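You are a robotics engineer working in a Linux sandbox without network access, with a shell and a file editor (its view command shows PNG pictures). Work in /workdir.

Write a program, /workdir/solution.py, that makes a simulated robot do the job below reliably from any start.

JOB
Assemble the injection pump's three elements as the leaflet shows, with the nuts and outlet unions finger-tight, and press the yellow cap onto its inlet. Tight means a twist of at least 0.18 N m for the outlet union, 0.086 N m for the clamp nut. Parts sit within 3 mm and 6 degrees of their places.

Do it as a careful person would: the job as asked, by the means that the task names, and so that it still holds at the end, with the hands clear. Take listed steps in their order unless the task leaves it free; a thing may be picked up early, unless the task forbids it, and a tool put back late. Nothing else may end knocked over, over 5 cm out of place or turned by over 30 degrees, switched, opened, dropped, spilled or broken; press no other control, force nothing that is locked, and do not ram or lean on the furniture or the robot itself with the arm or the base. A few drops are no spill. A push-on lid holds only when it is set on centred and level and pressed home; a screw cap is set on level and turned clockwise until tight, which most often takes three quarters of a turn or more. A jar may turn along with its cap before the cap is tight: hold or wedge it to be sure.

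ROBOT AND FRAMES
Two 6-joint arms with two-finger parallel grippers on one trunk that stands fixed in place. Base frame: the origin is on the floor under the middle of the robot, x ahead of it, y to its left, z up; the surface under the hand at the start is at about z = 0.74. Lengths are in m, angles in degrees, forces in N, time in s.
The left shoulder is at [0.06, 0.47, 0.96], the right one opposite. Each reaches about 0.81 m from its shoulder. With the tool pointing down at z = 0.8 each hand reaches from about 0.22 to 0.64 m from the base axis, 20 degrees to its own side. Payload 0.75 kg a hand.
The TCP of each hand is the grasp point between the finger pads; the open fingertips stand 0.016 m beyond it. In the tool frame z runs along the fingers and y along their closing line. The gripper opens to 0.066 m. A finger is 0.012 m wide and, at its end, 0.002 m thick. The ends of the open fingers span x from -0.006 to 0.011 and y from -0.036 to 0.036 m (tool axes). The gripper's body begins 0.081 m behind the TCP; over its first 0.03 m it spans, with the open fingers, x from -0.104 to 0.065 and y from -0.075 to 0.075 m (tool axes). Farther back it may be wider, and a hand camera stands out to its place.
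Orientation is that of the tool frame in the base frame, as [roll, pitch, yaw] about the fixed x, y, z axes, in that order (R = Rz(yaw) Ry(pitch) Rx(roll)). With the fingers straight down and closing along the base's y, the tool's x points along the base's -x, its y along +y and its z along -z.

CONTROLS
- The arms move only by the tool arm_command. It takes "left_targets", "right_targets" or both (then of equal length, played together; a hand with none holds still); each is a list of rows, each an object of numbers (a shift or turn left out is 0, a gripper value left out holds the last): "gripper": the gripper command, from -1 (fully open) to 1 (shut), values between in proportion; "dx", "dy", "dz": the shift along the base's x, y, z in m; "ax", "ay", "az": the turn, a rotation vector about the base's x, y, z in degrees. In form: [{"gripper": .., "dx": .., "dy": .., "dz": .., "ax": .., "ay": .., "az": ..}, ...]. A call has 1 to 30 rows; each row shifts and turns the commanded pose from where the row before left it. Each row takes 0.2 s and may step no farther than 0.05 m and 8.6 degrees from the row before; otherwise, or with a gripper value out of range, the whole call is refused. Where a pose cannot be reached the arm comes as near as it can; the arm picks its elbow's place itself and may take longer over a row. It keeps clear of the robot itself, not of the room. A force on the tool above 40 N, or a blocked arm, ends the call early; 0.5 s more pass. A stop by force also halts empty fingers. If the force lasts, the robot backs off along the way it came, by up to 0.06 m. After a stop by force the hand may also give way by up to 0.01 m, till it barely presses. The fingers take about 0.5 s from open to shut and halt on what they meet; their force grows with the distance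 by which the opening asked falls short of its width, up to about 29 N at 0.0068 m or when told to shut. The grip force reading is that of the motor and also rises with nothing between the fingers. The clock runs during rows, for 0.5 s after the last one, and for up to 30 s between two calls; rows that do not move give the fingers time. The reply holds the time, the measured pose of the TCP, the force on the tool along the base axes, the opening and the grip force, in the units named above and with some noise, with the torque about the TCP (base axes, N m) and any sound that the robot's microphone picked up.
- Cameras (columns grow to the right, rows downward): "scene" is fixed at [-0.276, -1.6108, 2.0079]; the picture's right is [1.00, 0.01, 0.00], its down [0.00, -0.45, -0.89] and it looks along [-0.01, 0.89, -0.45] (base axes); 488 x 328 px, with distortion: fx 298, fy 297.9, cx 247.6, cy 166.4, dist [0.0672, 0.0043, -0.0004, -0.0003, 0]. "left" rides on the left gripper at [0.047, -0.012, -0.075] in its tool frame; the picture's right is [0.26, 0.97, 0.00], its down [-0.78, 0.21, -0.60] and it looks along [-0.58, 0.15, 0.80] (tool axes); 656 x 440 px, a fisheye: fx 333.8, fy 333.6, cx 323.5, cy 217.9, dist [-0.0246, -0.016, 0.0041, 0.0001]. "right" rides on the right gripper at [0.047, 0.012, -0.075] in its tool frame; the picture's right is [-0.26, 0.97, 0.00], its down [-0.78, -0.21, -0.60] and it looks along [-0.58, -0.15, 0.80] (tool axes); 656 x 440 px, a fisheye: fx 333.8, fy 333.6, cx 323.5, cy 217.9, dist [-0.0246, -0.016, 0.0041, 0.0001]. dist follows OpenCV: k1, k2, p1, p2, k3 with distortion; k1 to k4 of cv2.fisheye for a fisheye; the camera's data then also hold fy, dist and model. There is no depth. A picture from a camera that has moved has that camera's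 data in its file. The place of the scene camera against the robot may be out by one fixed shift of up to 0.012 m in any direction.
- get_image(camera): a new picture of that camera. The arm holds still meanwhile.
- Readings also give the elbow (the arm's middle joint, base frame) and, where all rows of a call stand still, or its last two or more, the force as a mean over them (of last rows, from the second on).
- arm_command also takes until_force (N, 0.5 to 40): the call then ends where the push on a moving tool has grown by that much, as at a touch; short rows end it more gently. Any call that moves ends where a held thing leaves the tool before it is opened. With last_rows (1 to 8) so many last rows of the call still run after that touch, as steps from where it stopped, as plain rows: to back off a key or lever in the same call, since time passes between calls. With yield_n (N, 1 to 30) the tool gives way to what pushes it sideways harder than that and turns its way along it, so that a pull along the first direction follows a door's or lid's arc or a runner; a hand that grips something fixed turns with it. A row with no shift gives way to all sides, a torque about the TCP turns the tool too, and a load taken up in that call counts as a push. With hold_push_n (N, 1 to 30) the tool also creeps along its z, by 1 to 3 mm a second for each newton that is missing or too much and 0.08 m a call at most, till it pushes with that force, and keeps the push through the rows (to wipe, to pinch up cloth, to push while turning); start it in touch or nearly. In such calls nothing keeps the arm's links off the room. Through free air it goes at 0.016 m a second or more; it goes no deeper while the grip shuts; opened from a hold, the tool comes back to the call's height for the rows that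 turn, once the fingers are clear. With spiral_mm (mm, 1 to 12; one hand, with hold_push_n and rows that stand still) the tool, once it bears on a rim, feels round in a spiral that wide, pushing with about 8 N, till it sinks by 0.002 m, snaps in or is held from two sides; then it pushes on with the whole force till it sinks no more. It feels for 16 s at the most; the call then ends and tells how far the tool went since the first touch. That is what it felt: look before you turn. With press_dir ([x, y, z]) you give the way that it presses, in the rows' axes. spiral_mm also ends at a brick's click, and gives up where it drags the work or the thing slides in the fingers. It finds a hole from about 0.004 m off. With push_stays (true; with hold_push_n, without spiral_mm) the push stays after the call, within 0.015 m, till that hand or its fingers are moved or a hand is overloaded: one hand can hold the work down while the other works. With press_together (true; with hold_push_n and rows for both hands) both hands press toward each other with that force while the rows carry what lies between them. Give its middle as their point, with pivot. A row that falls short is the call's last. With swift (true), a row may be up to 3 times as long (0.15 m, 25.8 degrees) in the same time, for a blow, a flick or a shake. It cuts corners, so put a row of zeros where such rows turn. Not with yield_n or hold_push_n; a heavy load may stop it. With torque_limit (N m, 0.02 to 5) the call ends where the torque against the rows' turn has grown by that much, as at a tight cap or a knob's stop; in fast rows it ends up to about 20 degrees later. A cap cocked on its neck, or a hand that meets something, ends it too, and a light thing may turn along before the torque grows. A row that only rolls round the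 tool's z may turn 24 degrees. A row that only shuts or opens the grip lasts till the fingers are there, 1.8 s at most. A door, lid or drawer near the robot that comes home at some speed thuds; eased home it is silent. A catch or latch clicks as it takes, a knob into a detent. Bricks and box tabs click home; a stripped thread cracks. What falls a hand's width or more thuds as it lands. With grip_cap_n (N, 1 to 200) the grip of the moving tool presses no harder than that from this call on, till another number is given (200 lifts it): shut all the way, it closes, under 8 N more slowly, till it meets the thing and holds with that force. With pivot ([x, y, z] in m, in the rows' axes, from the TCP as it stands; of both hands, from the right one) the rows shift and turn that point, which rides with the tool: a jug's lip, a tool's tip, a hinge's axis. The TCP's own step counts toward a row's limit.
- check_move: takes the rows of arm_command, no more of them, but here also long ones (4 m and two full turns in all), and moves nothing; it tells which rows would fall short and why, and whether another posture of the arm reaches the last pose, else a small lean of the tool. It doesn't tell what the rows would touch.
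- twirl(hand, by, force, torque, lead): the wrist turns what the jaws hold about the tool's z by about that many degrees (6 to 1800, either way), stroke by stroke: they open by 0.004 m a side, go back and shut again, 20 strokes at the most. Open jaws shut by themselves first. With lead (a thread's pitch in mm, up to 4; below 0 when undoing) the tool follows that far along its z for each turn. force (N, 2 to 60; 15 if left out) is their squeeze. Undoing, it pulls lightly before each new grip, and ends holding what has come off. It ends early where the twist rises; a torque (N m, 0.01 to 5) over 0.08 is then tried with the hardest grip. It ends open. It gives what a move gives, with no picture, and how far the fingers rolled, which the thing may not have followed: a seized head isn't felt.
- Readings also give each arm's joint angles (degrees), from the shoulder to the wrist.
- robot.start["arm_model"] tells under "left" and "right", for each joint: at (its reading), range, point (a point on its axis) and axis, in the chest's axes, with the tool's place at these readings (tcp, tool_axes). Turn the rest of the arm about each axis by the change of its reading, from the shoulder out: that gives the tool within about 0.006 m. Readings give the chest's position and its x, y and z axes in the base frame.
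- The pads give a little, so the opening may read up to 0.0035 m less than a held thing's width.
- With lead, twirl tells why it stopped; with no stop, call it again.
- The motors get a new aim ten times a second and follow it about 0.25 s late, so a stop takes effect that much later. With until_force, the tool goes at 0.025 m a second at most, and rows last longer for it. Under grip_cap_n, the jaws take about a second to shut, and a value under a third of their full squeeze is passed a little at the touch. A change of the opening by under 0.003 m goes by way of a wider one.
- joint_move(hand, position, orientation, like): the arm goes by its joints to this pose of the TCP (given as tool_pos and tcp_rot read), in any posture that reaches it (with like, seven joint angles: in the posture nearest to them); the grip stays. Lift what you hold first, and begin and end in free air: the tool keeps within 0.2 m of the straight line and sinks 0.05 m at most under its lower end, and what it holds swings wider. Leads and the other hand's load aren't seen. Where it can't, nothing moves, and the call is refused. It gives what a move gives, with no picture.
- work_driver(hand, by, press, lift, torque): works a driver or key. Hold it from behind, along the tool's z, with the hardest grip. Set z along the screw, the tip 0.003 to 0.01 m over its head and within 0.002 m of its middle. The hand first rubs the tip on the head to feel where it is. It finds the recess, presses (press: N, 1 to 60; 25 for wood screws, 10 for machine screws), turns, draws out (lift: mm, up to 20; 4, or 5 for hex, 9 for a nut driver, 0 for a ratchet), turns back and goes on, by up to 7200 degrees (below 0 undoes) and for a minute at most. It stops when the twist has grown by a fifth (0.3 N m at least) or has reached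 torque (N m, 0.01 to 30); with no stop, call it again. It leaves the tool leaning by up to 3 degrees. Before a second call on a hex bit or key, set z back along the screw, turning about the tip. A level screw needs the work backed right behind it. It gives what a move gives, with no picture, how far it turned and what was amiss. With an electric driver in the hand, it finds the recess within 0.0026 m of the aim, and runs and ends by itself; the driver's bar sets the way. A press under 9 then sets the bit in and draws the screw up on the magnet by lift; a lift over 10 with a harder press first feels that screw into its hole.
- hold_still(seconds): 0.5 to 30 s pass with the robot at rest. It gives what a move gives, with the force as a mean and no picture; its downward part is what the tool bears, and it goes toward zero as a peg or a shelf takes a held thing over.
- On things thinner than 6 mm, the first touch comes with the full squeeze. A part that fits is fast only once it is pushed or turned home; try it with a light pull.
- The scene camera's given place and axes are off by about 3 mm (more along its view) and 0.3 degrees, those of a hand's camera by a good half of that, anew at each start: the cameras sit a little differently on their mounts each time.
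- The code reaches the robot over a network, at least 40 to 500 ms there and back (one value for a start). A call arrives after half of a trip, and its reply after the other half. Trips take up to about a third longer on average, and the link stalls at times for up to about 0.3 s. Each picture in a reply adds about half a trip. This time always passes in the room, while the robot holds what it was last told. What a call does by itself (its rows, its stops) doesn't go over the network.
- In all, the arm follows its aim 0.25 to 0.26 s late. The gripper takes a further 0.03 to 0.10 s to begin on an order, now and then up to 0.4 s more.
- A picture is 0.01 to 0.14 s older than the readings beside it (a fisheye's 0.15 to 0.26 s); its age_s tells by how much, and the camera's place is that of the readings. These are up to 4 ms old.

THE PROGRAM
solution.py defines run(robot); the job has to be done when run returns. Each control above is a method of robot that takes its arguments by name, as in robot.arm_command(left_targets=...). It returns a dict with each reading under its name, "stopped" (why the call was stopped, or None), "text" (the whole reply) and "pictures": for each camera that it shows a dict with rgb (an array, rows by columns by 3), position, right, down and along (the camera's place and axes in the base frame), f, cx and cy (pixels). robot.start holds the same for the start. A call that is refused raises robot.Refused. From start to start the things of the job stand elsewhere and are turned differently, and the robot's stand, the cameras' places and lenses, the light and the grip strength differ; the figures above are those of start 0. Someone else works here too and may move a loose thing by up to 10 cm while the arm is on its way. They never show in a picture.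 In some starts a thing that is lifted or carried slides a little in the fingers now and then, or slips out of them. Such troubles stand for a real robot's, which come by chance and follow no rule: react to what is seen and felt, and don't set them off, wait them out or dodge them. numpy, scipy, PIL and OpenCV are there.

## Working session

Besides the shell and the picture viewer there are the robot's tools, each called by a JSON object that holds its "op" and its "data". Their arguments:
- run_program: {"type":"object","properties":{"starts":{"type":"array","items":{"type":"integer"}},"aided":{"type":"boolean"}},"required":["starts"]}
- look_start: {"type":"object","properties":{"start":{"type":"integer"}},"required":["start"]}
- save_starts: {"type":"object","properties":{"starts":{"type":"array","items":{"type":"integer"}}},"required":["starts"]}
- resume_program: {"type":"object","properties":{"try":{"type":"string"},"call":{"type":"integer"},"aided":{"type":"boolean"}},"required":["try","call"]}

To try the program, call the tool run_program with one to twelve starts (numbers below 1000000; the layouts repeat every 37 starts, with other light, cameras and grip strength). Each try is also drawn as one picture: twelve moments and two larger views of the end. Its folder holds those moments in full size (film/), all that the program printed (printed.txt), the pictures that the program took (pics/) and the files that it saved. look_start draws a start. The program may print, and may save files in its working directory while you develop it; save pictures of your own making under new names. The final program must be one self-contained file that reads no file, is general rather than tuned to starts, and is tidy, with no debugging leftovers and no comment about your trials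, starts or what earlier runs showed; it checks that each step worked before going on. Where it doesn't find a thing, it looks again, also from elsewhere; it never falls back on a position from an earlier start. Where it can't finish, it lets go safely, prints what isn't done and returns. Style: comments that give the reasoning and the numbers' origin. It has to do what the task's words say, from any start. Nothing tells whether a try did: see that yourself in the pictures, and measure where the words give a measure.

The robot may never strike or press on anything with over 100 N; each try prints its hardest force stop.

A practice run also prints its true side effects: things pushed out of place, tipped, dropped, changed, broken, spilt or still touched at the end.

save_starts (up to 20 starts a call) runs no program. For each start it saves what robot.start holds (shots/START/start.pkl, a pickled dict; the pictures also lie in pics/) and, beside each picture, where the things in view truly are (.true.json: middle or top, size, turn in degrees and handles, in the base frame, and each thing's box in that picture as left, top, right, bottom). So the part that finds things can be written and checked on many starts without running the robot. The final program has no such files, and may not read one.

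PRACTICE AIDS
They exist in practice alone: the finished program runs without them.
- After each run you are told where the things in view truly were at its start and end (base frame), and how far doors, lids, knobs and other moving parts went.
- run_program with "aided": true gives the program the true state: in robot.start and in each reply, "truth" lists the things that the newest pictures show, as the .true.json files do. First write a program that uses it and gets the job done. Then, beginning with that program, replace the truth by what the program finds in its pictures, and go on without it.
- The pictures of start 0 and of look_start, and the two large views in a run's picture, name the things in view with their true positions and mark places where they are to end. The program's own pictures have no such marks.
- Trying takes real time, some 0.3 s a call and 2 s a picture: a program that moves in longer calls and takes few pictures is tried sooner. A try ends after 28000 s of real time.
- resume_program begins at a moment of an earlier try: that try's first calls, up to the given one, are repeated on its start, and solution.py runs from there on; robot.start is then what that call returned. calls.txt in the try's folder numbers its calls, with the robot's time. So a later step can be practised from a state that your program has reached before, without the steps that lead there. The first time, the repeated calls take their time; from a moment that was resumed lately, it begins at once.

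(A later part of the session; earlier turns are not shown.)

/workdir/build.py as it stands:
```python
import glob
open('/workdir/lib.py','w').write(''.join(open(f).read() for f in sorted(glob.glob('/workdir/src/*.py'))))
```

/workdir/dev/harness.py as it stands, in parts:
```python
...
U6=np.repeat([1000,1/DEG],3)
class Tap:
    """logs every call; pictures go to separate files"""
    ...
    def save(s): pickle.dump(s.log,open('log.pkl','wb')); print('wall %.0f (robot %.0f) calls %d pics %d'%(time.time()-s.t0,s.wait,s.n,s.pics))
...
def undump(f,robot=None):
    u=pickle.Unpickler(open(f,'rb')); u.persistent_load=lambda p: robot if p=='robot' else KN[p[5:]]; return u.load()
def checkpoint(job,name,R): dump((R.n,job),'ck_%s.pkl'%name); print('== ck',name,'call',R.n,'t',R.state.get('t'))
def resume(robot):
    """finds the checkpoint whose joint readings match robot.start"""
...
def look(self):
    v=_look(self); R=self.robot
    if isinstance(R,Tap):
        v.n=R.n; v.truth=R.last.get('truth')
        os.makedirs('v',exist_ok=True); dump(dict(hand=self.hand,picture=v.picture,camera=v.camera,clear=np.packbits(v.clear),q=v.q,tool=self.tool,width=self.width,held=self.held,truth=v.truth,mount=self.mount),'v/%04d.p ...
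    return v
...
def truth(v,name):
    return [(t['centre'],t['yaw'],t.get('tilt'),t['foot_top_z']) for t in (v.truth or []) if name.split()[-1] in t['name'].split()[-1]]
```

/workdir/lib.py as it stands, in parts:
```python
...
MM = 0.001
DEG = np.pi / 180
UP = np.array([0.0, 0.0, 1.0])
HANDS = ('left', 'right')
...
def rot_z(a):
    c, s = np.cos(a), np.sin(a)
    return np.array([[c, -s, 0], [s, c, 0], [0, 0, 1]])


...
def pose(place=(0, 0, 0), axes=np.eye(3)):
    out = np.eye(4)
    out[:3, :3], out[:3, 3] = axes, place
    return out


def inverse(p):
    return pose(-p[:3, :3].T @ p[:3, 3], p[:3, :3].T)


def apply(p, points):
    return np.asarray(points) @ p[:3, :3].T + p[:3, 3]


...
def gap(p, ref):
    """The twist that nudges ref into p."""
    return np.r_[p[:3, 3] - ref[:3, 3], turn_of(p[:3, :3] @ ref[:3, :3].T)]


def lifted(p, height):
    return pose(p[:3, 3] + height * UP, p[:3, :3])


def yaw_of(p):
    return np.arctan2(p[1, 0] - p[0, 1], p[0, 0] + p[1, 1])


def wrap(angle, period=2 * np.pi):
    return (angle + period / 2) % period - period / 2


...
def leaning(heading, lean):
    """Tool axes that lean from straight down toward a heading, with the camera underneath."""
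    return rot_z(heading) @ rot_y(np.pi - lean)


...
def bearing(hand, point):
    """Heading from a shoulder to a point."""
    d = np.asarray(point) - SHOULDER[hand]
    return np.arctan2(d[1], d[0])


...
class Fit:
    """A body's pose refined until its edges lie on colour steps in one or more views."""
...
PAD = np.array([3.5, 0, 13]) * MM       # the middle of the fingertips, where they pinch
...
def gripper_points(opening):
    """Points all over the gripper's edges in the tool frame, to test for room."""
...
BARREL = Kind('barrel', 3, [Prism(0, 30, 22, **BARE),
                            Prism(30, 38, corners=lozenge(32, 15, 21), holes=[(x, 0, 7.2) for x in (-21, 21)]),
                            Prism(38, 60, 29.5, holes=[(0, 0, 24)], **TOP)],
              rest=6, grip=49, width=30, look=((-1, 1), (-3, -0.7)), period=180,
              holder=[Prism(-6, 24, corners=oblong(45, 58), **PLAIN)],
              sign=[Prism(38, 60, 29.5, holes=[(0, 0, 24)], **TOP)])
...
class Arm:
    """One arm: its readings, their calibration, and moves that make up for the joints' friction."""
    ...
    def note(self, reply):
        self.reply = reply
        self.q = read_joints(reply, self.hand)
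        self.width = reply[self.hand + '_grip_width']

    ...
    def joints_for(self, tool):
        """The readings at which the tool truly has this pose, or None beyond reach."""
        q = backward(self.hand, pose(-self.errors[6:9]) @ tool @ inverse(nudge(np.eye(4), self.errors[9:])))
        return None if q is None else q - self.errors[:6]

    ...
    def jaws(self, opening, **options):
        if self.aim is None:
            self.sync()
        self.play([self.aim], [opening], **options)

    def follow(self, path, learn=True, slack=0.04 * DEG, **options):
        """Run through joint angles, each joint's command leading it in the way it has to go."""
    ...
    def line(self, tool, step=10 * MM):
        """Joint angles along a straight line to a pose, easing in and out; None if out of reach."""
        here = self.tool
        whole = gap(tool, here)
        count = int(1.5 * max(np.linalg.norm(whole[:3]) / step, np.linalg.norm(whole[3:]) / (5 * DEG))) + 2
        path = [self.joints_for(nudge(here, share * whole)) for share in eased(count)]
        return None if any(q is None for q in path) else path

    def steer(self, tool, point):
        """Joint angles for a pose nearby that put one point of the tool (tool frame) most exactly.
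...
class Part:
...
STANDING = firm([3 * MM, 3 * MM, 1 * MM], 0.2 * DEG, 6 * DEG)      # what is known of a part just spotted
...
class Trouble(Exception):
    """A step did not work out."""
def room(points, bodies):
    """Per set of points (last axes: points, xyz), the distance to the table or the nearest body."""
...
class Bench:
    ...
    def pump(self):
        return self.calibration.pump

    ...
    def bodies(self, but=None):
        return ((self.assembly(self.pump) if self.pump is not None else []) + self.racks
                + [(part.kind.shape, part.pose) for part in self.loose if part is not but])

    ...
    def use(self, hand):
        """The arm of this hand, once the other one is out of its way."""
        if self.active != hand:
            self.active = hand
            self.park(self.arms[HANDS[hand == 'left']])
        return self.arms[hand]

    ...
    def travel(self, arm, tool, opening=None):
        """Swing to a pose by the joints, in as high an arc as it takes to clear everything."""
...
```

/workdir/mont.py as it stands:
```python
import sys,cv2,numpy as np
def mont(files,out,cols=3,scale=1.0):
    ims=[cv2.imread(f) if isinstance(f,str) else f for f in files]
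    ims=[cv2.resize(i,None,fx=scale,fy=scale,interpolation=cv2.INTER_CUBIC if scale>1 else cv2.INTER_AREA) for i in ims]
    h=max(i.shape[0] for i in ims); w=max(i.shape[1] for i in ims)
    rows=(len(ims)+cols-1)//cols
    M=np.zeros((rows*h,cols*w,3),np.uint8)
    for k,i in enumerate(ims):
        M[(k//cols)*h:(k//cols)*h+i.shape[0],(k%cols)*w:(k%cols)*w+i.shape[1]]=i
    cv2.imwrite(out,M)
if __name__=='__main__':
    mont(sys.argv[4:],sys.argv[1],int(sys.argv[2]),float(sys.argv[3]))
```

```bash
cd /workdir && cat src/30_arm.py src/40_calib.py
```

```text
# ---------------------------------------------------------------- one arm and its camera

class Arm:
    """One arm: its readings, their calibration, and moves that make up for the joints' friction."""

    def __init__(self, robot, hand):
        self.robot, self.hand = robot, hand
        self.errors = np.zeros(15)      # joint offsets, shift of the shoulder, twist of the gripper
        # A joint only moves once its command leads it by a certain angle. Rows: falling, rising.
        # These are typical values; every free move updates them.
        self.lead = np.array([[-0.15, -1.8, -0.6, -0.3, -0.5, -0.3],
                              [0.15, -0.3, 0.2, 0.3, 0.1, 0.3]]) * DEG
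        self.note(robot.start)
        self.aim = None                 # commanded joint angles, while they are known
        self.read_mount = inverse(forward(hand, self.q)) @ read_camera(robot.start['pictures'][hand])
        self.mount = self.read_mount    # the camera's true place on the gripper
        self.opening = FULL_OPENING     # as commanded
        self.held = None                # the part in the jaws, with its pose in the tool frame

    def note(self, reply):
        self.reply = reply
        self.q = read_joints(reply, self.hand)
        self.width = reply[self.hand + '_grip_width']

    def tool_at(self, q, errors):
        return pose(errors[6:9]) @ forward(self.hand, q + errors[:6]) @ nudge(np.eye(4), errors[9:])

    @property
    def tool(self):
        return self.tool_at(self.q, self.errors)

    def joints_for(self, tool):
        """The readings at which the tool truly has this pose, or None beyond reach."""
        q = backward(self.hand, pose(-self.errors[6:9]) @ tool @ inverse(nudge(np.eye(4), self.errors[9:])))
        return None if q is None else q - self.errors[:6]

    def look(self):
        # A picture is up to 0.26 s older than its readings, so the arm must have come to rest.
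        self.note(self.robot.hold_still(seconds=0.7))
        picture = self.robot.get_image(camera=self.hand)['pictures'][self.hand]
        # The arm may creep on after a move, and the picture's own data are the newest reading.
        self.q = refine_joints(self.hand, self.q, read_camera(picture) @ inverse(self.read_mount))
        view = View(picture, self.tool @ self.mount)
        view.q = self.q
        self.mask_fingers(view)
        return view

    def mask_fingers(self, view):
        view.uncover()
        for hull in finger_hulls(self.width):
            view.cover(apply(inverse(self.mount), hull), 3)

    def measure_mount(self, views):
        """Find the camera's true place from the open fingers, which stay sharp in a blend of pictures."""
        blend = View(dict(views[0].picture, rgb=np.mean([view.rgb for view in views], 0)), self.read_mount)
        fits = [Fit([blend], finger_edges(FULL_OPENING), pose(shift), firm(2.5 * MM, 0.15 * DEG), centre=np.eye(4))
                for shift in itertools.product((-2.4 * MM, 0, 2.4 * MM), repeat=3)]
        best = max(fits, key=lambda fit: fit.match)
        self.mount = inverse(best.pose) @ self.read_mount
        for view in views:
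            view.camera = self.tool_at(view.q, self.errors) @ self.mount
            self.mask_fingers(view)
        return best.match > 0.8

    def sync(self):
        """Rows add to the last command, which no reading gives; a joint move sets it anew."""
        self.aim = self.q + self.lead.mean(0)
        tool = forward(self.hand, self.aim)
        angles = Rotation.from_matrix(tool[:3, :3]).as_euler('xyz', degrees=True)
        self.note(self.robot.joint_move(hand=self.hand, position=list(tool[:3, 3]), orientation=list(angles),
                                        like=list(np.insert(self.aim / DEG, 2, 0.0))))

    def play(self, aims, openings=None, **options):
        """Command these joint angles, one row each (split where a row would be too long)."""
        if self.aim is None:
            self.sync()
        rows, before = [], forward(self.hand, self.aim)
        for aim, opening in zip(aims, openings or [self.opening] * len(aims)):
            whole = gap(forward(self.hand, aim), before)
            parts = int(max(np.linalg.norm(whole[:3]) / 0.04, np.linalg.norm(whole[3:]) / (7 * DEG))) + 1
            for q in np.linspace(self.aim, aim, parts + 1)[1:]:
                after = forward(self.hand, q)
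                step = gap(after, before) * np.repeat([1, 1 / DEG], 3)
                rows.append(dict(zip(('dx', 'dy', 'dz', 'ax', 'ay', 'az'), map(float, step)),
                                 gripper=float(np.clip(1 - 2 * opening / FULL_OPENING, -1, 1))))
                before = after
            self.aim, self.opening = np.array(aim), opening
        for k in range(0, len(rows), 30):
            self.note(self.robot.arm_command(**{self.hand + '_targets': rows[k:k + 30]}, **options))
            if self.reply['stopped'] or any('out of reach' in key for key in self.reply):
                self.aim = None
                return False
        return True

    def jaws(self, opening, **options):
        if self.aim is None:
            self.sync()
        self.play([self.aim], [opening], **options)

    def follow(self, path, learn=True, slack=0.04 * DEG, **options):
        """Run through joint angles, each joint's command leading it in the way it has to go."""
        if self.aim is None:
            self.sync()
        aims, aim, reached = [], self.aim, self.q.copy()
        way = np.zeros(6, int)
        for q in path:
            moving = np.abs(q - reached) > slack
            way = np.where(moving, np.sign(q - reached), way).astype(int)
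            reached = np.where(moving, q, reached)
            aim = np.where(way == 0, aim, reached + np.where(way > 0, self.lead[1], self.lead[0]))
            aims.append(aim)
        done = self.play(aims, **options)
        if done and learn:
            short = np.clip(reached - self.q, -0.6 * DEG, 0.6 * DEG)
            self.lead[1] += np.where(way > 0, 0.4, 0.2) * short * (way != 0)
            self.lead[0] += np.where(way < 0, 0.4, 0.2) * short * (way != 0)
        return done

    def line(self, tool, step=10 * MM):
        """Joint angles along a straight line to a pose, easing in and out; None if out of reach."""
        here = self.tool
        whole = gap(tool, here)
        count = int(1.5 * max(np.linalg.norm(whole[:3]) / step, np.linalg.norm(whole[3:]) / (5 * DEG))) + 2
        path = [self.joints_for(nudge(here, share * whole)) for share in eased(count)]
        return None if any(q is None for q in path) else path

    def steer(self, tool, point):
        """Joint angles for a pose nearby that put one point of the tool (tool frame) most exactly.

        The waist moves the tool in steps of about 1 mm; the wrist makes up for less than that."""
        q = self.joints_for(tool)
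        if q is None or abs(q[0] - self.q[0]) > 0.25 * DEG:
            return q
        weight = np.repeat([1 / (0.1 * MM), 1 / (0.5 * DEG)], 3)
        wanted, q[0] = tool @ pose(point), self.q[0]
        here = self.tool_at(q, self.errors) @ pose(point)
        slope = np.array([gap(self.tool_at(q + d, self.errors) @ pose(point), here) for d in np.eye(6)[1:] * 1e-5]).T / 1e-5
        q[1:] += np.linalg.lstsq(slope * weight[:, None], gap(wanted, here) * weight, rcond=None)[0]
        return q


# ---------------------------------------------------------------- finding the pump, and calibrating on it

def spot_pump(view, expected=None):
    """The pump in a picture from a camera that is only roughly calibrated, or None.

    On a map of the level of its top face, the bores are three dark discs in a bright row."""
    cell, level = 2 * MM, TABLE + PUMP_HEIGHT
    offsets = np.arange(-150, 151) * cell
    grid = np.stack(np.broadcast_arrays(view.camera[0, 3] + offsets[:, None], view.camera[1, 3] + offsets, level), -1)
    pixels = view.project(grid)
    grey, shown = view.sample(view.smooth, pixels).mean(-1), view.shows(pixels).astype(np.float32)
    radius = np.hypot(*np.mgrid[-10:11, -10:11]) * cell

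    def mean(low, high):
        kernel = np.float32((radius >= low) & (radius < high))
        return cv2.filter2D(grey * shown, -1, kernel) / (cv2.filter2D(shown, -1, kernel) + 0.05 * kernel.sum())

    darkness = (mean(15 * MM, 20 * MM) - mean(0, 10 * MM)) * shown
    guesses = []
    for yaw, scale in itertools.product(np.arange(0, 180, 4) * DEG, (0.92, 1.0, 1.08)):
        step = rot_z(yaw)[:2, 1] * ELEMENTS[2] * MM * scale / cell
        row = np.minimum.reduce([cv2.warpAffine(darkness, np.c_[np.eye(2), k * step[::-1]], darkness.shape)
                                 for k in (-1, 0, 1)])
        spot = np.unravel_index(row.argmax(), row.shape)
        # A row that looks longer than it is lies nearer to the camera.
        guesses.append((row[spot], view.camera[:3, 3] + (grid[spot] - view.camera[:3, 3]) / scale, yaw))
    starts = [pose(place, rot_z(yaw + half)) for _, place, yaw in sorted(guesses, key=lambda guess: -guess[0])[:3]
              for half in (0, np.pi)]
    if expected is not None:
        # Closer than the bores are to each other, so that the row cannot be taken one bore off.
        starts = [start for start in starts if np.linalg.norm(gap(start, expected) / np.repeat([0.04, 0.4], 3)) < 1]
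        starts.append(expected)
    fits = [Fit([view], PUMP, start, firm(10 * MM, 4 * DEG), reaches=(12, 8, 5, 3, 2, 2)) for start in starts]
    # The top face is symmetric; the name plate and the inlet add evidence for the right way round.
    best = max(fits, key=lambda fit: (fit.match - 0.35) * fit.count)
    return best if best.sure(0.55, 250) else None


class Calibration:
    """Both arms' errors and the pump's pose, solved together from all sightings of the pump."""

    # Standard errors of an arm: the task gives 2 to 6 degrees at the tool, most of it in the wrist.
    ARM = np.r_[[0.7 * DEG] * 3, [2.5 * DEG] * 3, [1.5 * MM] * 3, [0.7 * MM] * 3, [0.1 * DEG] * 3]
    # The pump stands level on the table, anywhere and turned any way.
    STAND = np.array([1, 1, 3 * MM, 0.05 * DEG, 0.05 * DEG, 1])

    def __init__(self, arms):
        self.arms, self.sightings, self.pump = list(arms), [], None

    def add(self, arm, view, fit):
        seen = inverse(view.camera) @ fit.pose
        if self.pump is None:
            self.pump = pose([*fit.pose[:2, 3], TABLE + PUMP_HEIGHT], rot_z(yaw_of(fit.pose)))
        # The camera's pose is off by some 0.2 mm and 0.04 degrees that the errors do not explain.
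        lever = np.eye(6)
        lever[:3, 3:] = np.cross(np.eye(3), fit.pose[:3, 3] - view.camera[:3, 3]).T
        spread = 2 * np.linalg.inv(fit.information + np.eye(6)) + lever @ np.linalg.inv(firm(0.2 * MM, 0.04 * DEG)) @ lever.T
        self.sightings.append([arm, view.q, seen, np.linalg.cholesky(np.linalg.inv(spread)).T, None])

    def solve(self, afresh=False):
        """Gauss-Newton steps that give less weight to sightings far from the rest."""
        spreads = np.r_[self.ARM, self.ARM, self.STAND]
        for _ in range(5):
            level = pose([*self.pump[:2, 3], TABLE + PUMP_HEIGHT], rot_z(yaw_of(self.pump)))
            rows = [np.diag(1 / spreads)]
            misses = [np.r_[self.arms[0].errors, self.arms[1].errors, gap(self.pump, level)] / spreads]
            for sighting in self.sightings:
                arm, q, seen, whiten, slope = sighting
                here = arm.tool_at(q, arm.errors) @ arm.mount @ seen
                if afresh or slope is None:
                    slope = sighting[4] = np.array([gap(arm.tool_at(q, arm.errors + d) @ arm.mount @ seen, here)
                                                    for d in np.eye(15) * 1e-5]).T / 1e-5
                miss = whiten @ gap(here, self.pump)
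                weight = (1 + miss @ miss / 12) ** -0.5
                row = np.zeros((6, 36))
                row[:, 15 * self.arms.index(arm):][:, :15], row[:, 30:] = slope, -np.eye(6)
                rows.append(weight * whiten @ row)
                misses.append(weight * miss)
            step = -np.linalg.lstsq(np.vstack(rows), np.concatenate(misses), rcond=None)[0]
            for arm, part in zip(self.arms, (step[:15], step[15:30])):
                arm.errors = arm.errors + part
            self.pump = nudge(self.pump, step[30:])
        self.misses = misses
```

```bash
cd /workdir && cat src/42_search.py src/50_bench.py dev/harness.py dev/dbg.py
```

```text
# ---------------------------------------------------------------- finding the parts

WAYS = 8        # edge directions told apart


def edge_maps(view):
    """Per edge direction, how clearly such an edge runs through or next to each pixel."""
    dx, dy = (cv2.Sobel(view.smooth, -1, *order, scale=1 / 8) for order in ((1, 0), (0, 1)))
    xx, xy, yy = (dx * dx).mean(2), (dx * dy).mean(2), (dy * dy).mean(2)
    maps = []
    for angle in np.arange(WAYS) * np.pi / WAYS:
        across = xx * np.sin(angle) ** 2 - xy * np.sin(2 * angle) + yy * np.cos(angle) ** 2
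        maps.append(cv2.GaussianBlur(np.float32((across / (xx + yy + 3.0 ** 2)) ** 3), (0, 0), 0.7))
    # Clutter answers in all directions at once, which must not count.
    return np.array(maps) - np.mean(maps, 0)


def edge_evidence(view, maps, pixels, runs):
    """Summed answer of the edge maps at these edge points, and how many of them are in sight."""
    column, row = np.moveaxis(np.clip(np.rint(pixels).astype(int), 0, np.array(maps.shape[:0:-1]) - 1), -1, 0)
    way = np.rint(np.arctan2(runs[..., 1], runs[..., 0]) * WAYS / np.pi).astype(int) % WAYS
    shown = view.clear[row, column]
    return np.array([(maps[way, row, column] * shown).sum(-1), shown.sum(-1)]) / pixels.shape[-2]


def round_evidence(view, maps, shape, places):
    """Evidence for a round shape standing at each place; its outline only depends on the view's slope."""
    middle = np.mean([max(prism.high for prism in shape), min(prism.low for prism in shape)]) * UP
    back = view.camera[:3, 3] - places - middle
    toward = back * [1, 1, 0] / (np.linalg.norm(back[:, :2], axis=1)[:, None] + 1e-9)
    anchors = view.project(places + middle)
    scale = np.stack([view.project(places + middle + MM * axis) - anchors
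                      for axis in (toward, np.cross(UP, toward), UP)], 1) / MM
    slopes = np.rint(np.arcsin(back[:, 2] / np.linalg.norm(back, axis=1)) / (8 * DEG)) * 8 * DEG
    evidence = np.zeros((2, len(places)))
    for slope in np.unique(slopes):
        chosen = slopes == slope
        points, tangents = visible_edges(shape, middle + 0.25 * np.array([np.cos(slope), 0, np.sin(slope)]), 3 * MM)
        evidence[:, chosen] = edge_evidence(view, maps, anchors[chosen, None] + (points - middle) @ scale[chosen],
                                            tangents @ scale[chosen])
    return evidence


class Part:
    def __init__(self, kind, placed):
        self.kind, self.pose = kind, placed


STANDING = firm([3 * MM, 3 * MM, 1 * MM], 0.2 * DEG, 6 * DEG)      # what is known of a part just spotted


class Scan:
    """A search of the table in a set of views."""

    CELL = 2.5 * MM

    def __init__(self, views, pump, low=(0.28, -0.58), high=(0.76, 0.58)):
        self.views, self.maps = views, {view: edge_maps(view) for view in views}
        self.busy = {view: cv2.blur(maps.max(0), (17, 17)) for view, maps in self.maps.items()}
        axes = [np.arange(a, b, self.CELL) for a, b in zip(low, high)]
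        self.grid = np.stack(np.meshgrid(*axes, [TABLE], indexing='ij'), -1)[:, :, 0]
        self.others = [(PUMP_BODY, pump)]
        self.free = np.ones(self.grid.shape[:2], bool)
        self.exclude(PUMP_BODY, pump)

    def exclude(self, prisms, placed):
        flat = apply(inverse(placed), self.grid) * [1, 1, 0]
        for prism in prisms:
            self.free &= prism.distance(flat + prism.low * UP) > 5 * MM

    def evidence(self, kind, places):
        """How much each place looks like the foot of a standing part, over all views that show it."""
        total = np.zeros((2, len(places)))
        middles = places + 0.6 * kind.height * UP
        for view in self.views:
            eye = view.camera[:3, 3]
            distance = np.linalg.norm(middles - eye, axis=1)
            near = np.flatnonzero(distance < 0.4)
            pixels = view.project(middles[near])
            seen, busy = view.shows(pixels), view.sample(self.busy[view], pixels) > 0.06
            plain, chosen = near[seen & ~busy], near[seen & busy]       # plain table needs no closer look
            for prisms, placed in self.others:
                chosen = chosen[~hidden_by(prisms, placed, middles[chosen], eye)]
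            weight = (0.25 / distance) ** 2
            total[1, plain] += weight[plain]
            total[:, chosen] += weight[chosen] * round_evidence(view, self.maps[view], kind.sign, places[chosen])
        return total[0] / (total[1] + 0.5)

    def best_turn(self, views, kind, place):
        """The pose at this place whose turn suits the edges in the views best."""
        def evidence(placed):
            total = np.zeros(2)
            for view in views:
                _, pixels, normals = edge_rows(view, kind.shape + kind.holder, placed)
                if len(pixels):
                    total += edge_evidence(view, self.maps[view], pixels, normals[:, ::-1] * [1, -1]) * len(pixels)
            return total[0] / (total[1] + 20)

        turns = np.arange(0, max(kind.period, DEG), max(2.5 * MM / kind.radius, 2 * DEG))
        return max((pose(place, rot_z(yaw)) for yaw in turns), key=evidence)

    def find(self, kind, count):
        """Up to count parts of a kind, the most convincing first."""
        score = np.zeros(self.free.shape)
        score[self.free] = self.evidence(kind, self.grid[self.free] + kind.rest * UP)
        peaks = np.argwhere((score == cv2.dilate(score, np.ones((7, 7)))) & (score > 0.07))
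        rated = []
        for peak in map(tuple, peaks[np.argsort(-score[tuple(peaks.T)])][:count + 5]):
            place = self.grid[peak] + kind.rest * UP
            middle = place + 0.6 * kind.height * UP
            views = sorted((view for view in self.views if view.shows(view.project(middle[None]))[0]),
                           key=lambda view: np.linalg.norm(view.camera[:3, 3] - middle))[:3]
            if views and colour_suits(views, kind, pose(place)):
                fit = Fit(views, kind.shape + kind.holder, self.best_turn(views[:2], kind, place), STANDING,
                          self.others, reaches=(4, 3, 2))
                if fit.sure(0.42, 15):
                    rated.append((fit.match + score[peak], fit.pose, peak))
        found = []
        for _, placed, peak in sorted(rated, key=lambda entry: -entry[0]):
            if self.free[peak] and len(found) < count:
                found.append(Part(kind, placed))
                self.exclude(kind.shape + kind.holder, placed)
        return found


def tint(views, kind, placed):
    """Warmth (red against blue) and brightness of a part, as logarithms relative to the table."""
    ring = along_ring((0, 0), 0.33 * kind.width, 0, 1)[0]
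    points = apply(placed, np.vstack([ring + share * kind.height * UP for share in (0.6, 0.85)]))
    colours = [np.zeros((0, 3))]
    for view in views:
        pixels = view.project(points)
        colours.append(np.log((view.sample(view.smooth, pixels)[view.shows(pixels)] + 8) / (view.table_colour() + 8)))
    red, green, blue = np.vstack(colours).T
    return (np.percentile(red - blue, 100 if kind is CAP else 50), np.median(green)) if len(red) else (np.nan, np.nan)


def colour_suits(views, kind, placed):
    values = tint(views, kind, placed)
    return bool(((kind.look[:, 0] < values) & (values < kind.look[:, 1])).all())


# ---------------------------------------------------------------- the bench: what stands where, and ways between

class Trouble(Exception):
    """A step did not work out."""


def room(points, bodies):
    """Per set of points (last axes: points, xyz), the distance to the table or the nearest body."""
    least = points[..., 2] - TABLE
    for prisms, placed in bodies:
        solid = [prism for prism in prisms if isinstance(prism, Prism)]
        reach = max(np.linalg.norm(prism.at) + prism.extent for prism in solid) + 30 * MM
        near = ((points[..., 2] < placed[2, 3] + max(prism.high for prism in solid) + 30 * MM)
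                & (np.linalg.norm(points[..., :2] - placed[:2, 3], axis=-1) < reach))
        if near.any():
            local = apply(inverse(placed), points[near])
            least[near] = np.minimum.reduce([least[near]] + [prism.distance(local) for prism in solid])
    return np.minimum(least.min(-1), 30 * MM)


def comfortable(q):
    """Whether a posture keeps off the joint stops, the straight elbow and the straight wrist."""
    return q is not None and bool(np.all((q > np.radians([-160, -95, 33, -165, 12, -165]))
                                         & (q < np.radians([160, 66, 170, 165, 120, 165]))))


def facing(target, heading, lean, roll, distance):
    """A tool pose from which the camera sees the target just below the fingertips."""
    axes = leaning(heading, lean) @ rot_z(roll)
    return pose(target - axes @ (distance * rot_y(-18 * DEG)[:, 2] + [0.047, 0, -0.075]), axes)


class Bench:
    """What the robot knows of the table, and moves that keep clear of it all."""

    def __init__(self, robot):
        self.arms = {hand: Arm(robot, hand) for hand in HANDS}
        self.calibration = Calibration(self.arms.values())
        self.loose, self.racks = [], []
        self.built = []                 # parts on the pump, with poses in the pump's frame
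        self.active = None

    @property
    def pump(self):
        return self.calibration.pump

    def assembly(self, pump):
        return [(PUMP, pump)] + [(part.kind.shape, pump @ part.pose) for part in self.built]

    def bodies(self, but=None):
        return ((self.assembly(self.pump) if self.pump is not None else []) + self.racks
                + [(part.kind.shape, part.pose) for part in self.loose if part is not but])

    def room_along(self, arm, tools, opening, but=None):
        points = gripper_points(round(opening, 3))
        if arm.held:
            points = np.vstack([points, apply(arm.held.pose, arm.held.kind.points)])
        return room(np.array([apply(tool, points) for tool in tools]), self.bodies(but))

    def use(self, hand):
        """The arm of this hand, once the other one is out of its way."""
        if self.active != hand:
            self.active = hand
            self.park(self.arms[HANDS[hand == 'left']])
        return self.arms[hand]

    def park(self, arm):
        self.travel(arm, pose(SHOULDER[arm.hand] * [0, 0.9, 0] + [0.28, 0, TABLE + 0.29], leaning(0, 0)))

    def travel(self, arm, tool, opening=None):
        """Swing to a pose by the joints, in as high an arc as it takes to clear everything."""
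        goal, start = arm.joints_for(tool), arm.q
        if goal is None:
            raise Trouble('a pose is out of reach')
        widest = max(arm.width, opening or 0)
        for rise in np.array([0, 3, 6, 10, 15, 21, 28]) * DEG:
            share = eased(int((np.abs(goal - start).max() + 2 * rise) / (6 * DEG)) + 4)[:, None]
            across = share ** 2 * (3 - 2 * share) if rise else share
            path = start + across * (goal - start) - rise * np.sin(np.pi * share) * np.eye(6)[1]
            tools = [arm.tool_at(q, arm.errors) for q in np.vstack([start, path])]
            free = self.room_along(arm, tools, widest)
            places = np.array([each[:3, 3] for each in tools])
            # 25 mm of room for the arm's lag, except near the ends, where it moves slowly.
            needed = np.minimum.reduce([free[end] - 2 * MM + 0.2 * np.linalg.norm(places - places[end], axis=1)
                                        for end in (0, -1)])
            if np.all(free >= np.minimum(needed, 25 * MM)):
                break
        arm.opening = arm.opening if opening is None else opening
        if not arm.follow(path):
            raise Trouble('the arm was stopped on its way')

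    def survey_poses(self, hand, shifted=False):
        """Views from 0.2 m over the arm's side of the table: high enough for the tallest thing."""
        side = -MIRROR[hand]
        spots = [(0.38, 0.22, 0), (0.38, 0.39, 0), (0.48, 0.39, 5), (0.58, 0.39, 12), (0.58, 0.22, 15), (0.48, 0.21, 5)]
        if shifted:
            spots = [(0.33, 0.08, 0), (0.33, 0.3, 0), (0.42, 0.49, 0), (0.56, 0.48, 10), (0.62, 0.31, 20), (0.52, 0.3, 5)]
        return [pose([x, side * y, TABLE + 0.21], leaning(0, lean * DEG)) for x, y, lean in spots]

    def pictures(self, arm, tools):
        views = []
        for tool in tools:
            self.travel(arm, tool, FULL_OPENING)
            views.append(arm.look())
        return views

    def sight_pump(self, arm, view):
        """Calibrate on one more picture of the bare pump."""
        view.camera = arm.tool_at(view.q, arm.errors) @ arm.mount
        fit = spot_pump(view, self.pump)
        if fit:
            self.calibration.add(arm, view, fit)
            self.calibration.solve(afresh=True)
        return bool(fit)

    def calibrate(self, hand):
        """Survey one side of the table and calibrate that arm on the pump. Gives the survey's views."""
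        arm, side = self.use(hand), -MIRROR[hand]
        views = self.pictures(arm, self.survey_poses(hand))
        if not arm.measure_mount(views):
            views += self.pictures(arm, self.survey_poses(hand, shifted=True))
            arm.measure_mount(views)
        views += self.pictures(arm, [pose([0.38, 0.07 * side, TABLE + 0.23], leaning(0, 0))])
        for x, y, heading in ((0.47, 0.1, -15), (0.4, 0.05, -30), (0.5, 0.25, -10), (0.45, -0.02, -45)):
            if self.pump is None:
                tool = pose([x, y * side, TABLE + 0.28], leaning(heading * side * DEG, 27 * DEG))
                self.sight_pump(arm, self.pictures(arm, [tool])[0])
        if self.pump is None:
            raise Trouble('the pump was not found')
        # Widely different wrist postures tell the joints' offsets apart.
        middle, missed, seen = self.pump[:3, 3], [], 0
        for swing, lean, roll in ((0, 35, -35), (28, 44, 0), (-18, 46, -10), (-25, 38, 30), (15, 38, 30), (10, 42, -20)):
            tool = facing(middle, bearing(hand, middle) + side * swing * DEG, lean * DEG, side * roll * DEG, 0.215)
            if seen < 4 and comfortable(arm.joints_for(tool)):
                missed += self.pictures(arm, [tool])
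                # A picture that gave nothing may do so now that the camera's pose is known better.
                left = [view for view in missed[::-1] if not self.sight_pump(arm, view)]
                seen, missed = seen + len(missed) - len(left), left
        if seen < 3:
            raise Trouble('the %s arm could not be calibrated on the pump' % hand)
        return views

    def survey(self):
        views = {hand: self.calibrate(hand) for hand in HANDS}
        for hand, arm in self.arms.items():
            for view in views[hand]:
                view.camera = arm.tool_at(view.q, arm.errors) @ arm.mount
        self.search(Scan(views['left'] + views['right'], self.pump), KINDS)

    def search(self, scan, kinds):
        """Add the parts of these kinds that are still unaccounted for."""
        for prisms, placed in [(part.kind.shape + part.kind.holder, part.pose) for part in self.loose]:
            scan.exclude(prisms, placed)
        for kind in kinds:
            known = self.loose + self.built + [arm.held for arm in self.arms.values() if arm.held]
            missing = kind.count - sum(part.kind is kind for part in known)
            for part in scan.find(kind, missing) if missing > 0 else []:
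                self.loose.append(part)
                if kind.holder:
                    self.racks.append((kind.holder, pose(part.pose[:3, 3], part.pose[:3, :3])))


import sys; sys.path[:0]=['/workdir','/workdir/dev']
import pickle,time,io,os,json,traceback
import lib
from lib import *
np.set_printoptions(precision=2,suppress=True,linewidth=170)
U6=np.repeat([1000,1/DEG],3)
class Tap:
    """logs every call; pictures go to separate files"""
    def __init__(s,robot,n=0):
        s._r=robot; s.start=robot.start; s.Refused=robot.Refused; s.log=[]; s.t0=time.time(); s.state=robot.start; s.n=n; s.truth={}; s.wait=0; s.pics=0
    def __getattr__(s,name):
        f=getattr(s._r,name)
        def g(**k):
            t=time.time(); r=f(**k); s.n+=1; s.wait+=time.time()-t
            if 'left_tool_pos' in r: s.state=r
            if name=='get_image': s.last=r; s.pics+=1
            s.log.append((s.n,name,k,{a:b for a,b in r.items() if a not in('pictures','text') or (a=='text' and r.get('stopped'))},time.time()-t)); return r
        return g
    def save(s): pickle.dump(s.log,open('log.pkl','wb')); print('wall %.0f (robot %.0f) calls %d pics %d'%(time.time()-s.t0,s.wait,s.n,s.pics))
KN={k.name:k for k in KINDS}
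def pid(o):
    if isinstance(o,Tap): return 'robot'
    if isinstance(o,Kind): return 'kind:'+o.name
class P(pickle.Pickler): persistent_id=staticmethod(pid)
def dump(o,f):
    with open(f,'wb') as h: P(h).dump(o)
def undump(f,robot=None):
    u=pickle.Unpickler(open(f,'rb')); u.persistent_load=lambda p: robot if p=='robot' else KN[p[5:]]; return u.load()
def checkpoint(job,name,R): dump((R.n,job),'ck_%s.pkl'%name); print('== ck',name,'call',R.n,'t',R.state.get('t'))
def resume(robot):
    """finds the checkpoint whose joint readings match robot.start"""
    import glob
    if not robot.start.get('t'): return Tap(robot),None,None
    for f in sorted(glob.glob('/workdir/runs/*/ck_*.pkl'),key=os.path.getmtime,reverse=True)[:1500]:
        R=Tap(robot)
        try: n,job=undump(f,R)
        except Exception: continue
        rep=max((a.reply for a in job.arms.values()),key=lambda r:r['t'])
        if abs(rep['t']-robot.start['t'])<0.35 and all(np.abs(np.array(rep[h+'_tool_pos'])-robot.start[h+'_tool_pos']).max()<0.003 for h in HANDS):
            R.n=n; print('resumed from',f); return R,job,os.path.basename(f)[3:-4]
    raise SystemExit('no checkpoint for t=%s'%robot.start['t'])
_look=Arm.look
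def look(self):
    v=_look(self); R=self.robot
    if isinstance(R,Tap):
        v.n=R.n; v.truth=R.last.get('truth')
        os.makedirs('v',exist_ok=True); dump(dict(hand=self.hand,picture=v.picture,camera=v.camera,clear=np.packbits(v.clear),q=v.q,tool=self.tool,width=self.width,held=self.held,truth=v.truth,mount=self.mount),'v/%04d.pkl'%R.n)
    return v
Arm.look=look
def loadview(run,n):
    import glob
    d=undump(glob.glob(f'/workdir/runs/{run}*/v/%04d.pkl'%n)[0]); v=View(d['picture'],d['camera']); v.clear=np.unpackbits(d['clear']).reshape(440,656)
    for k in ('hand','q','tool','width','held','truth','mount'): setattr(v,k,d[k])
    v.n=n; return v
def viewlist(run):
    import glob
    return sorted(int(os.path.basename(f)[:4]) for f in glob.glob(f'/workdir/runs/{run}*/v/*.pkl'))
def truth(v,name):
    return [(t['centre'],t['yaw'],t.get('tilt'),t['foot_top_z']) for t in (v.truth or []) if name.split()[-1] in t['name'].split()[-1]]
import sys; sys.path[:0]=['/workdir','/workdir/dev']
from lib import *
from mont import mont
import pickle,glob
np.set_printoptions(precision=2,suppress=True,linewidth=170)
U6=np.repeat([1000,1/DEG],3)
def given(p):
    R=np.array([p['right'],p['down'],p['along']]).T; U,_,V=np.linalg.svd(R); return pose(p['position'],U@V)
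def mkview(h,p,st,cam,shift=np.zeros(3),margin=4):
    v=View(p,cam); M=inverse(forward(h,read_joints(st,h)))@given(p); M[:3,3]+=shift
    for hull in finger_hulls(st[h+'_grip_width']): v.cover(apply(inverse(M),hull),margin)
    return v
def overlay(v,bodies,k=2,crop=None,rot=True,gain=1,others=(),mask=True,pad=25):
    im=v.rgb[:,:,::-1].copy(); im=(255*(im/255)**(1/gain)).astype(np.uint8)
    pts=[edge_rows(v,pr,T,others)[1] for pr,T in bodies]
    if crop=='auto':
        a=np.vstack(pts) if sum(map(len,pts)) else np.array([[300,200.]]); lo=np.maximum(a.min(0)-pad,0).astype(int); hi=np.minimum(a.max(0)+pad,[656,440]).astype(int); crop=(*lo,*hi)
    x0,y0,x1,y1=crop or (0,0,656,440)
    o=cv2.resize(im[y0:y1,x0:x1],None,fx=k,fy=k,interpolation=cv2.INTER_CUBIC)
    if mask:
        m=cv2.resize(v.clear[y0:y1,x0:x1],o.shape[1::-1],interpolation=cv2.INTER_NEAREST); o[cv2.morphologyEx(m,cv2.MORPH_GRADIENT,np.ones((2,2)))>0]=(255,255,0)
    for c,p in zip([(0,0,255),(0,255,0),(255,0,255),(0,255,255)]*9,pts):
        for u in p: cv2.circle(o,tuple(np.round(((u-[x0,y0]+0.5)*k-0.5)*16).astype(int)),12,c,-1,cv2.LINE_AA,4)
    return cv2.rotate(o,cv2.ROTATE_180) if rot else o
def show(ims,cols=2): mont(ims,'/workdir/pics/m1.png',cols)
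def planeview(v,T,axes,ra,rb,at,ppm=4,gain=1,step=10):
    """resample on plane of body frame T: axes=(i,j) horizontal, vertical axis idx; ra, rb ranges in mm (start,end); at: third coordinate"""
    a=np.linspace(ra[0],ra[1],int(abs(ra[1]-ra[0])*ppm),endpoint=False); b=np.linspace(rb[0],rb[1],int(abs(rb[1]-rb[0])*ppm),endpoint=False)
    X=np.full((len(b),len(a),3),at*MM); X[...,axes[0]]=a[None]*MM; X[...,axes[1]]=b[:,None]*MM
    u=v.project(apply(T,X)).astype(np.float32); o=cv2.remap(v.rgb[:,:,::-1].copy(),u[...,0],u[...,1],cv2.INTER_CUBIC)
    o=(255*(np.clip(o,0,255)/255.)**(1/gain)).astype(np.uint8)
    ta=[t for t in range(-1000,1000,step) if min(ra)<t<max(ra)]; tb=[t for t in range(-1000,1000,step) if min(rb)<t<max(rb)]
    for y in tb:
        cv2.putText(o,str(y),(0,int(abs(y-rb[0])*ppm)+4),0,0.35,(0,0,255))
        for x in ta: cv2.circle(o,(int(abs(x-ra[0])*ppm),int(abs(y-rb[0])*ppm)),1 if step*ppm>25 else 0,(0,0,255) if x and y else (0,255,0),-1)
    for x in ta[::1 if step*ppm>30 else 2]: cv2.putText(o,str(x),(int(abs(x-ra[0])*ppm)-8,10),0,0.35,(0,0,255))
    return o
SH0={0:{'left':np.array([3.1,-.5,-2.9])*MM,'right':np.array([3,2.4,-.7])*MM},1:{'left':np.array([-.6,2.6,-.2])*MM,'right':np.array([-1.9,1.9,2.3])*MM}}
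def sfm(n):
    P,M,*_=pickle.load(open(f'/workdir/dev/sfm{n}.pkl','rb')); T,X=pickle.load(open(f'/workdir/dev/pose{n}.pkl','rb'))
    return P,[mkview(p[0],p[1],p[2],pose(*t),SH0[n][p[0]],3) if p[0] in HANDS and p[2] is not None else None for p,t in zip(P,T)],X
```

```bash
cd /workdir && ls runs runs/010_start0 runs/010_start0/film | head -70; cat runs/010_start0/printed.txt; tail -5 runs/010_start0/calls.txt; cat dev/mont.py 2>/dev/null || find / -name mont.py 2>/dev/null | head
```

```text
runs:
002_start1
003_start0
004_start0
005_start0
005_start1
006_start0
006_start1
007_start0
008_start0
009_start0
009_start1
009_start2
009_start3
009_start4
009_start5
009_start6
009_start7
009_start8
009_start9
010_start0
010_start3
010_start8

runs/010_start0:
calls.txt
ck_survey.pkl
film
film.png
log.pkl
pics
printed.txt
solution.py
v

runs/010_start0/film:
00_0s.png
01_13s.png
02_26s.png
03_37s.png
04_51s.png
05_67s.png
06_77s.png
07_90s.png
08_103s.png
09_118s.png
10_133s.png
11_160s.png
[0.57 0.04 0.86] [3.4 0.6 1.5 0.8 0.9 0.7 1.3 1.4 2.  2.7]
[('barrel', [654, 257, 746]), ('barrel', [654, 315, 745]), ('barrel', [653, 373, 746]), ('union', [591, -322, 741]), ('union', [588, -213, 740]), ('union', [688, -115, 741]), ('plate', [663, -270, 757]), ('cap', [571, 467, 741]), ('seat', [450, 126, 741]), ('seat', [457, 298, 741]), ('seat', [533, 264, 741]), ('nut', [559, -276, 740]), ('nut', [445, -347, 741]), ('spring', [508, -231, 746]), ('spring', [516, -281, 746]), ('spring', [510, -173, 747]), ('valve', [499, 304, 746]), ('valve', [500, 246, 746]), ('valve', [499, 362, 746])] 19
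== ck survey call 75 t 160.1
wall 268 (robot 233) calls 75 pics 23
71 133.2 s arm_command
72 134.8 s hold_still
73 135.1 s get_image
74 159.1 s arm_command
75 160.1 s arm_command
/workdir/mont.py
```

View /workdir/start0/pics/000_scene.png

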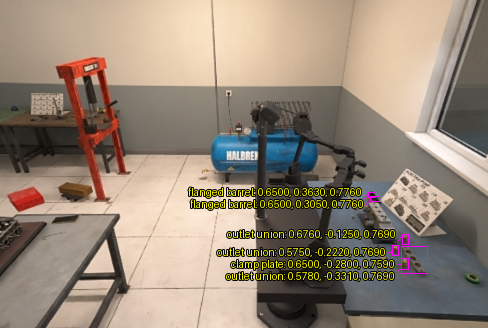

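```bash
cd /workdir && cat mont.py && cat > src/60_handle.py <<'EOF'
# ---------------------------------------------------------------- picking a part up and putting it in

def pinch(kind, placed, axes):
    """The tool pose with these axes whose pads hold a part at its grip height."""
    return pose(apply(placed, kind.grip * UP) - axes @ PAD, axes)


def backed(tool, distance):
    return tool @ pose((0, 0, -distance))


class Hands(Bench):
    """The moves that handle one part."""

    def glide(self, arm, tool, step=10 * MM, **options):
        path = arm.line(tool, step)
        if path is None:
            raise Trouble('a pose is out of reach')
        return arm.follow(path, **options)

    def merit(self, arm, tools, opening, but=None):
        """How good a set of poses is: room for the gripper up to 8 mm, and an elbow that is well bent."""
        joints = [arm.joints_for(tool) for tool in tools]
        if not all(map(comfortable, joints)):
            return -np.inf
        free = room(np.array([apply(tool, gripper_points(round(opening, 3))) for tool in tools]), self.bodies(but))
        return (min(free.min(), 8 * MM) / MM + min(min(q[2] for q in joints) / DEG - 55, 0) / 5
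                + min(min(q[4] for q in joints) / DEG - 30, 0) / 8)

    def hone(self, arm, tool, point, tolerance, tries=4):
        """Bring a point of the tool to its place as nearly as the readings tell (x, y, z tolerances)."""
        for _ in range(tries):
            miss = apply(tool, point) - apply(arm.tool, point)
            if np.all(np.abs(miss) < tolerance):
                return True
            arm.follow([arm.steer(tool, point)] * 2, learn=False)
        return False
EOF
python3 build.py && cat > solution.py <<'EOF'
import sys; sys.path[:0]=['/workdir','/workdir/dev']
from harness import *
def run(robot):
    R,B,name=resume(robot); B.__class__=Hands
    try:
        arm=B.use('left'); print('lead',arm.lead/DEG)
        part=min((p for p in B.loose if p.kind is BARREL),key=lambda p:p.pose[1,3]); K=BARREL
        home=pose((0,-0.05,-0.030)); 
        best=[]
        for lean in range(25,55,5):
            for h in range(-70,0,5):
                pl=pinch(K,B.pump@home,leaning(h*DEG,lean*DEG))
                hp=h*DEG+wrap(yaw_of(part.pose)-yaw_of(B.pump),np.pi)
                pk=pinch(K,part.pose,leaning(hp,lean*DEG))
                best.append((min(B.merit(arm,[pl,lifted(pl,0.05)],0.044),B.merit(arm,[pk,backed(pk,0.07),lifted(pk,0.05)],0.044,part))-abs(lean-35)/20-abs(h*DEG-bearing('left',B.pump[:3,3]))/DEG/30,lean,h,hp))
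        best.sort(reverse=True); print(np.array(best[:4])); _,lean,h,hp=best[0]
        pk=pinch(K,part.pose,leaning(hp,lean*DEG))
        B.travel(arm,backed(pk,0.07),0.046)
        v=arm.look(); f=Fit([v],K.shape+K.holder,part.pose,STANDING); print('fit',gap(f.pose,part.pose)*U6,f.match,f.count,truth(v,'barrel'))
        part.pose=f.pose; hp=h*DEG+wrap(yaw_of(part.pose)-yaw_of(B.pump),np.pi); pk=pinch(K,part.pose,leaning(hp,lean*DEG))
        B.glide(arm,backed(pk,0.02)); print('miss',gap(arm.tool,backed(pk,0.02))*U6)
        B.glide(arm,pk,5*MM); print('miss',gap(arm.tool,pk)*U6)
        for i in range(3):
            arm.follow([arm.steer(pk,PAD)]*2,learn=False); print(' miss',gap(arm.tool,pk)*U6)
        v=arm.look(); f=Fit([v],K.shape+K.holder,part.pose,STANDING); print('fit',gap(f.pose,part.pose)*U6,f.match,f.count)
        arm.jaws(0); print('closed',arm.width,arm.reply['left_gripper_force'],gap(arm.tool,pk)*U6)
        v=arm.look(); f=Fit([v],K.shape+K.holder,part.pose,STANDING); print('fit',gap(f.pose,part.pose)*U6,f.match,f.count,truth(v,'barrel'))
        B.loose.remove(part); arm.held=Part(K,inverse(arm.tool)@f.pose); print('held',apply(arm.held.pose,K.grip*UP)*1000)
        up=lifted(arm.tool,0.055); B.glide(arm,up,6*MM); print('up',gap(arm.tool,up)*U6,arm.width)
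        v=arm.look(); print(truth(v,'barrel'))
        half=rot_z(np.pi*round((yaw_of(part.pose)-yaw_of(B.pump))/np.pi))
        hover=lifted(B.pump@home@pose(axes=half),0.036)@inverse(arm.held.pose)
        B.travel(arm,lifted(hover,0.035)); print('over',gap(arm.tool,lifted(hover,0.035))*U6)
        v=arm.look(); print(truth(v,'barrel'))
        B.glide(arm,hover,5*MM); print('hover',gap(arm.tool,hover)*U6)
        v=arm.look(); print(truth(v,'barrel'))
        checkpoint(B,'hover',R)
    finally: R.save()
EOF
```

```text
import sys,cv2,numpy as np
def mont(files,out,cols=3,scale=1.0):
    ims=[cv2.imread(f) if isinstance(f,str) else f for f in files]
    ims=[cv2.resize(i,None,fx=scale,fy=scale,interpolation=cv2.INTER_CUBIC if scale>1 else cv2.INTER_AREA) for i in ims]
    h=max(i.shape[0] for i in ims); w=max(i.shape[1] for i in ims)
    rows=(len(ims)+cols-1)//cols
    M=np.zeros((rows*h,cols*w,3),np.uint8)
    for k,i in enumerate(ims):
        M[(k//cols)*h:(k//cols)*h+i.shape[0],(k%cols)*w:(k%cols)*w+i.shape[1]]=i
    cv2.imwrite(out,M)
if __name__=='__main__':
    mont(sys.argv[4:],sys.argv[1],int(sys.argv[2]),float(sys.argv[3]))
```

{"op": "resume_program", "data": {"try": "010_start0", "call": 75, "aided": true}}

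```text
start 0: the program crashed; ended at 157 s after 0 calls; force stops 0; side effects: none; picture: runs/011_start0/film.png
truly, at the start (base frame, m): flanged barrel middle [0.65, 0.363, 0.776], turned -90.0 degrees; valve seat middle [0.453, 0.29, 0.751], turned -72.0 degrees; delivery valve middle [0.495, 0.353, 0.759], turned -90.0 degrees; delivery spring middle [0.498, -0.182, 0.755], turned -103.0 degrees; flanged barrel middle [0.65, 0.305, 0.776], turned -90.0 degrees; valve seat middle [0.529, 0.255, 0.751], turned -97.0 degrees; delivery valve middle [0.495, 0.295, 0.759], turned -90.0 degrees; delivery spring middle [0.495, -0.239, 0.755], turned -89.0 degrees; flanged barrel middle [0.65, 0.247, 0.776], turned -90.0 degrees; valve seat middle [0.443, 0.117, 0.751], turned -79.0 degrees; delivery valve middle [0.495, 0.237, 0.759], turned -90.0 degrees; delivery spring middle [0.503, -0.289, 0.755], turned -84.0 degrees; clamp plate middle [0.65, -0.28, 0.759], turned -90.0 degrees; outlet union middle [0.676, -0.125, 0.769], turned -80.0 degrees; outlet union middle [0.575, -0.222, 0.769], turned -90.0 degrees; outlet union middle [0.578, -0.331, 0.769], turned -101.0 degrees
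truly, at the end (base frame, m): flanged barrel middle [0.65, 0.363, 0.776], turned -90.0 degrees; valve seat middle [0.453, 0.29, 0.751], turned -72.0 degrees; delivery valve middle [0.495, 0.353, 0.759], turned -90.0 degrees; delivery spring middle [0.498, -0.182, 0.755], turned -103.0 degrees; flanged barrel middle [0.65, 0.305, 0.776], turned -90.0 degrees; valve seat middle [0.529, 0.255, 0.751], turned -97.0 degrees; delivery valve middle [0.495, 0.295, 0.759], turned -90.0 degrees; delivery spring middle [0.495, -0.239, 0.755], turned -89.0 degrees; flanged barrel middle [0.65, 0.247, 0.776], turned -90.0 degrees; valve seat middle [0.443, 0.117, 0.751], turned -79.0 degrees; delivery valve middle [0.495, 0.237, 0.759], turned -90.0 degrees; delivery spring middle [0.503, -0.289, 0.755], turned -84.0 degrees; clamp plate middle [0.65, -0.28, 0.759], turned -90.0 degrees; outlet union middle [0.676, -0.125, 0.769], turned -80.0 degrees; outlet union middle [0.575, -0.222, 0.769], turned -90.0 degrees; outlet union middle [0.578, -0.331, 0.769], turned -101.0 degrees
no checkpoint for t=156.7
```

```bash
cd /workdir && python3 - <<'EOF'
s=open('dev/harness.py').read()
a=s.index('def resume(robot):'); b=s.index('_look=Arm.look')
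s=s[:a]+'''def resume(robot,name=None):
    """finds the newest checkpoint of this start whose readings match robot.start"""
    import glob
    if not robot.start.get('t'): return Tap(robot),None,None
    st=os.getcwd().split('_')[-1]; best=None
    for f in sorted(glob.glob('/workdir/runs/*_%s/ck_%s.pkl'%(st,name or '*')),key=os.path.getmtime,reverse=True)[:300]:
        R=Tap(robot)
        try: n,job=undump(f,R)
        except Exception as e: continue
        rep=max((a.reply for a in job.arms.values()),key=lambda r:r['t'])
        d=max(np.abs(np.array(rep[h+'_tool_pos'])-robot.start[h+'_tool_pos']).max() for h in HANDS)*1000+abs(rep['t']-robot.start['t'])/max(10,0.03*rep['t'])
        if best is None or d<best[0]-0.3: best=(d,f,R,n,job)
    if best is None or best[0]>8: raise SystemExit('no checkpoint for t=%s %s'%(robot.start['t'],best and best[:2]))
    d,f,R,n,job=best; R.n=n; print('resumed from',f[14:],'%.1f'%d)
    for a in job.arms.values(): a.note(robot.start)
    return R,job,os.path.basename(f)[3:-4]
'''+s[b:]
open('dev/harness.py','w').write(s)
EOF
cat runs/011_start0/calls.txt | tail -3; ls runs/011_start0
```

```text
73 131.8 s get_image
74 155.9 s arm_command
75 156.7 s arm_command
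calls.txt
film
film.png
printed.txt
solution.py
```

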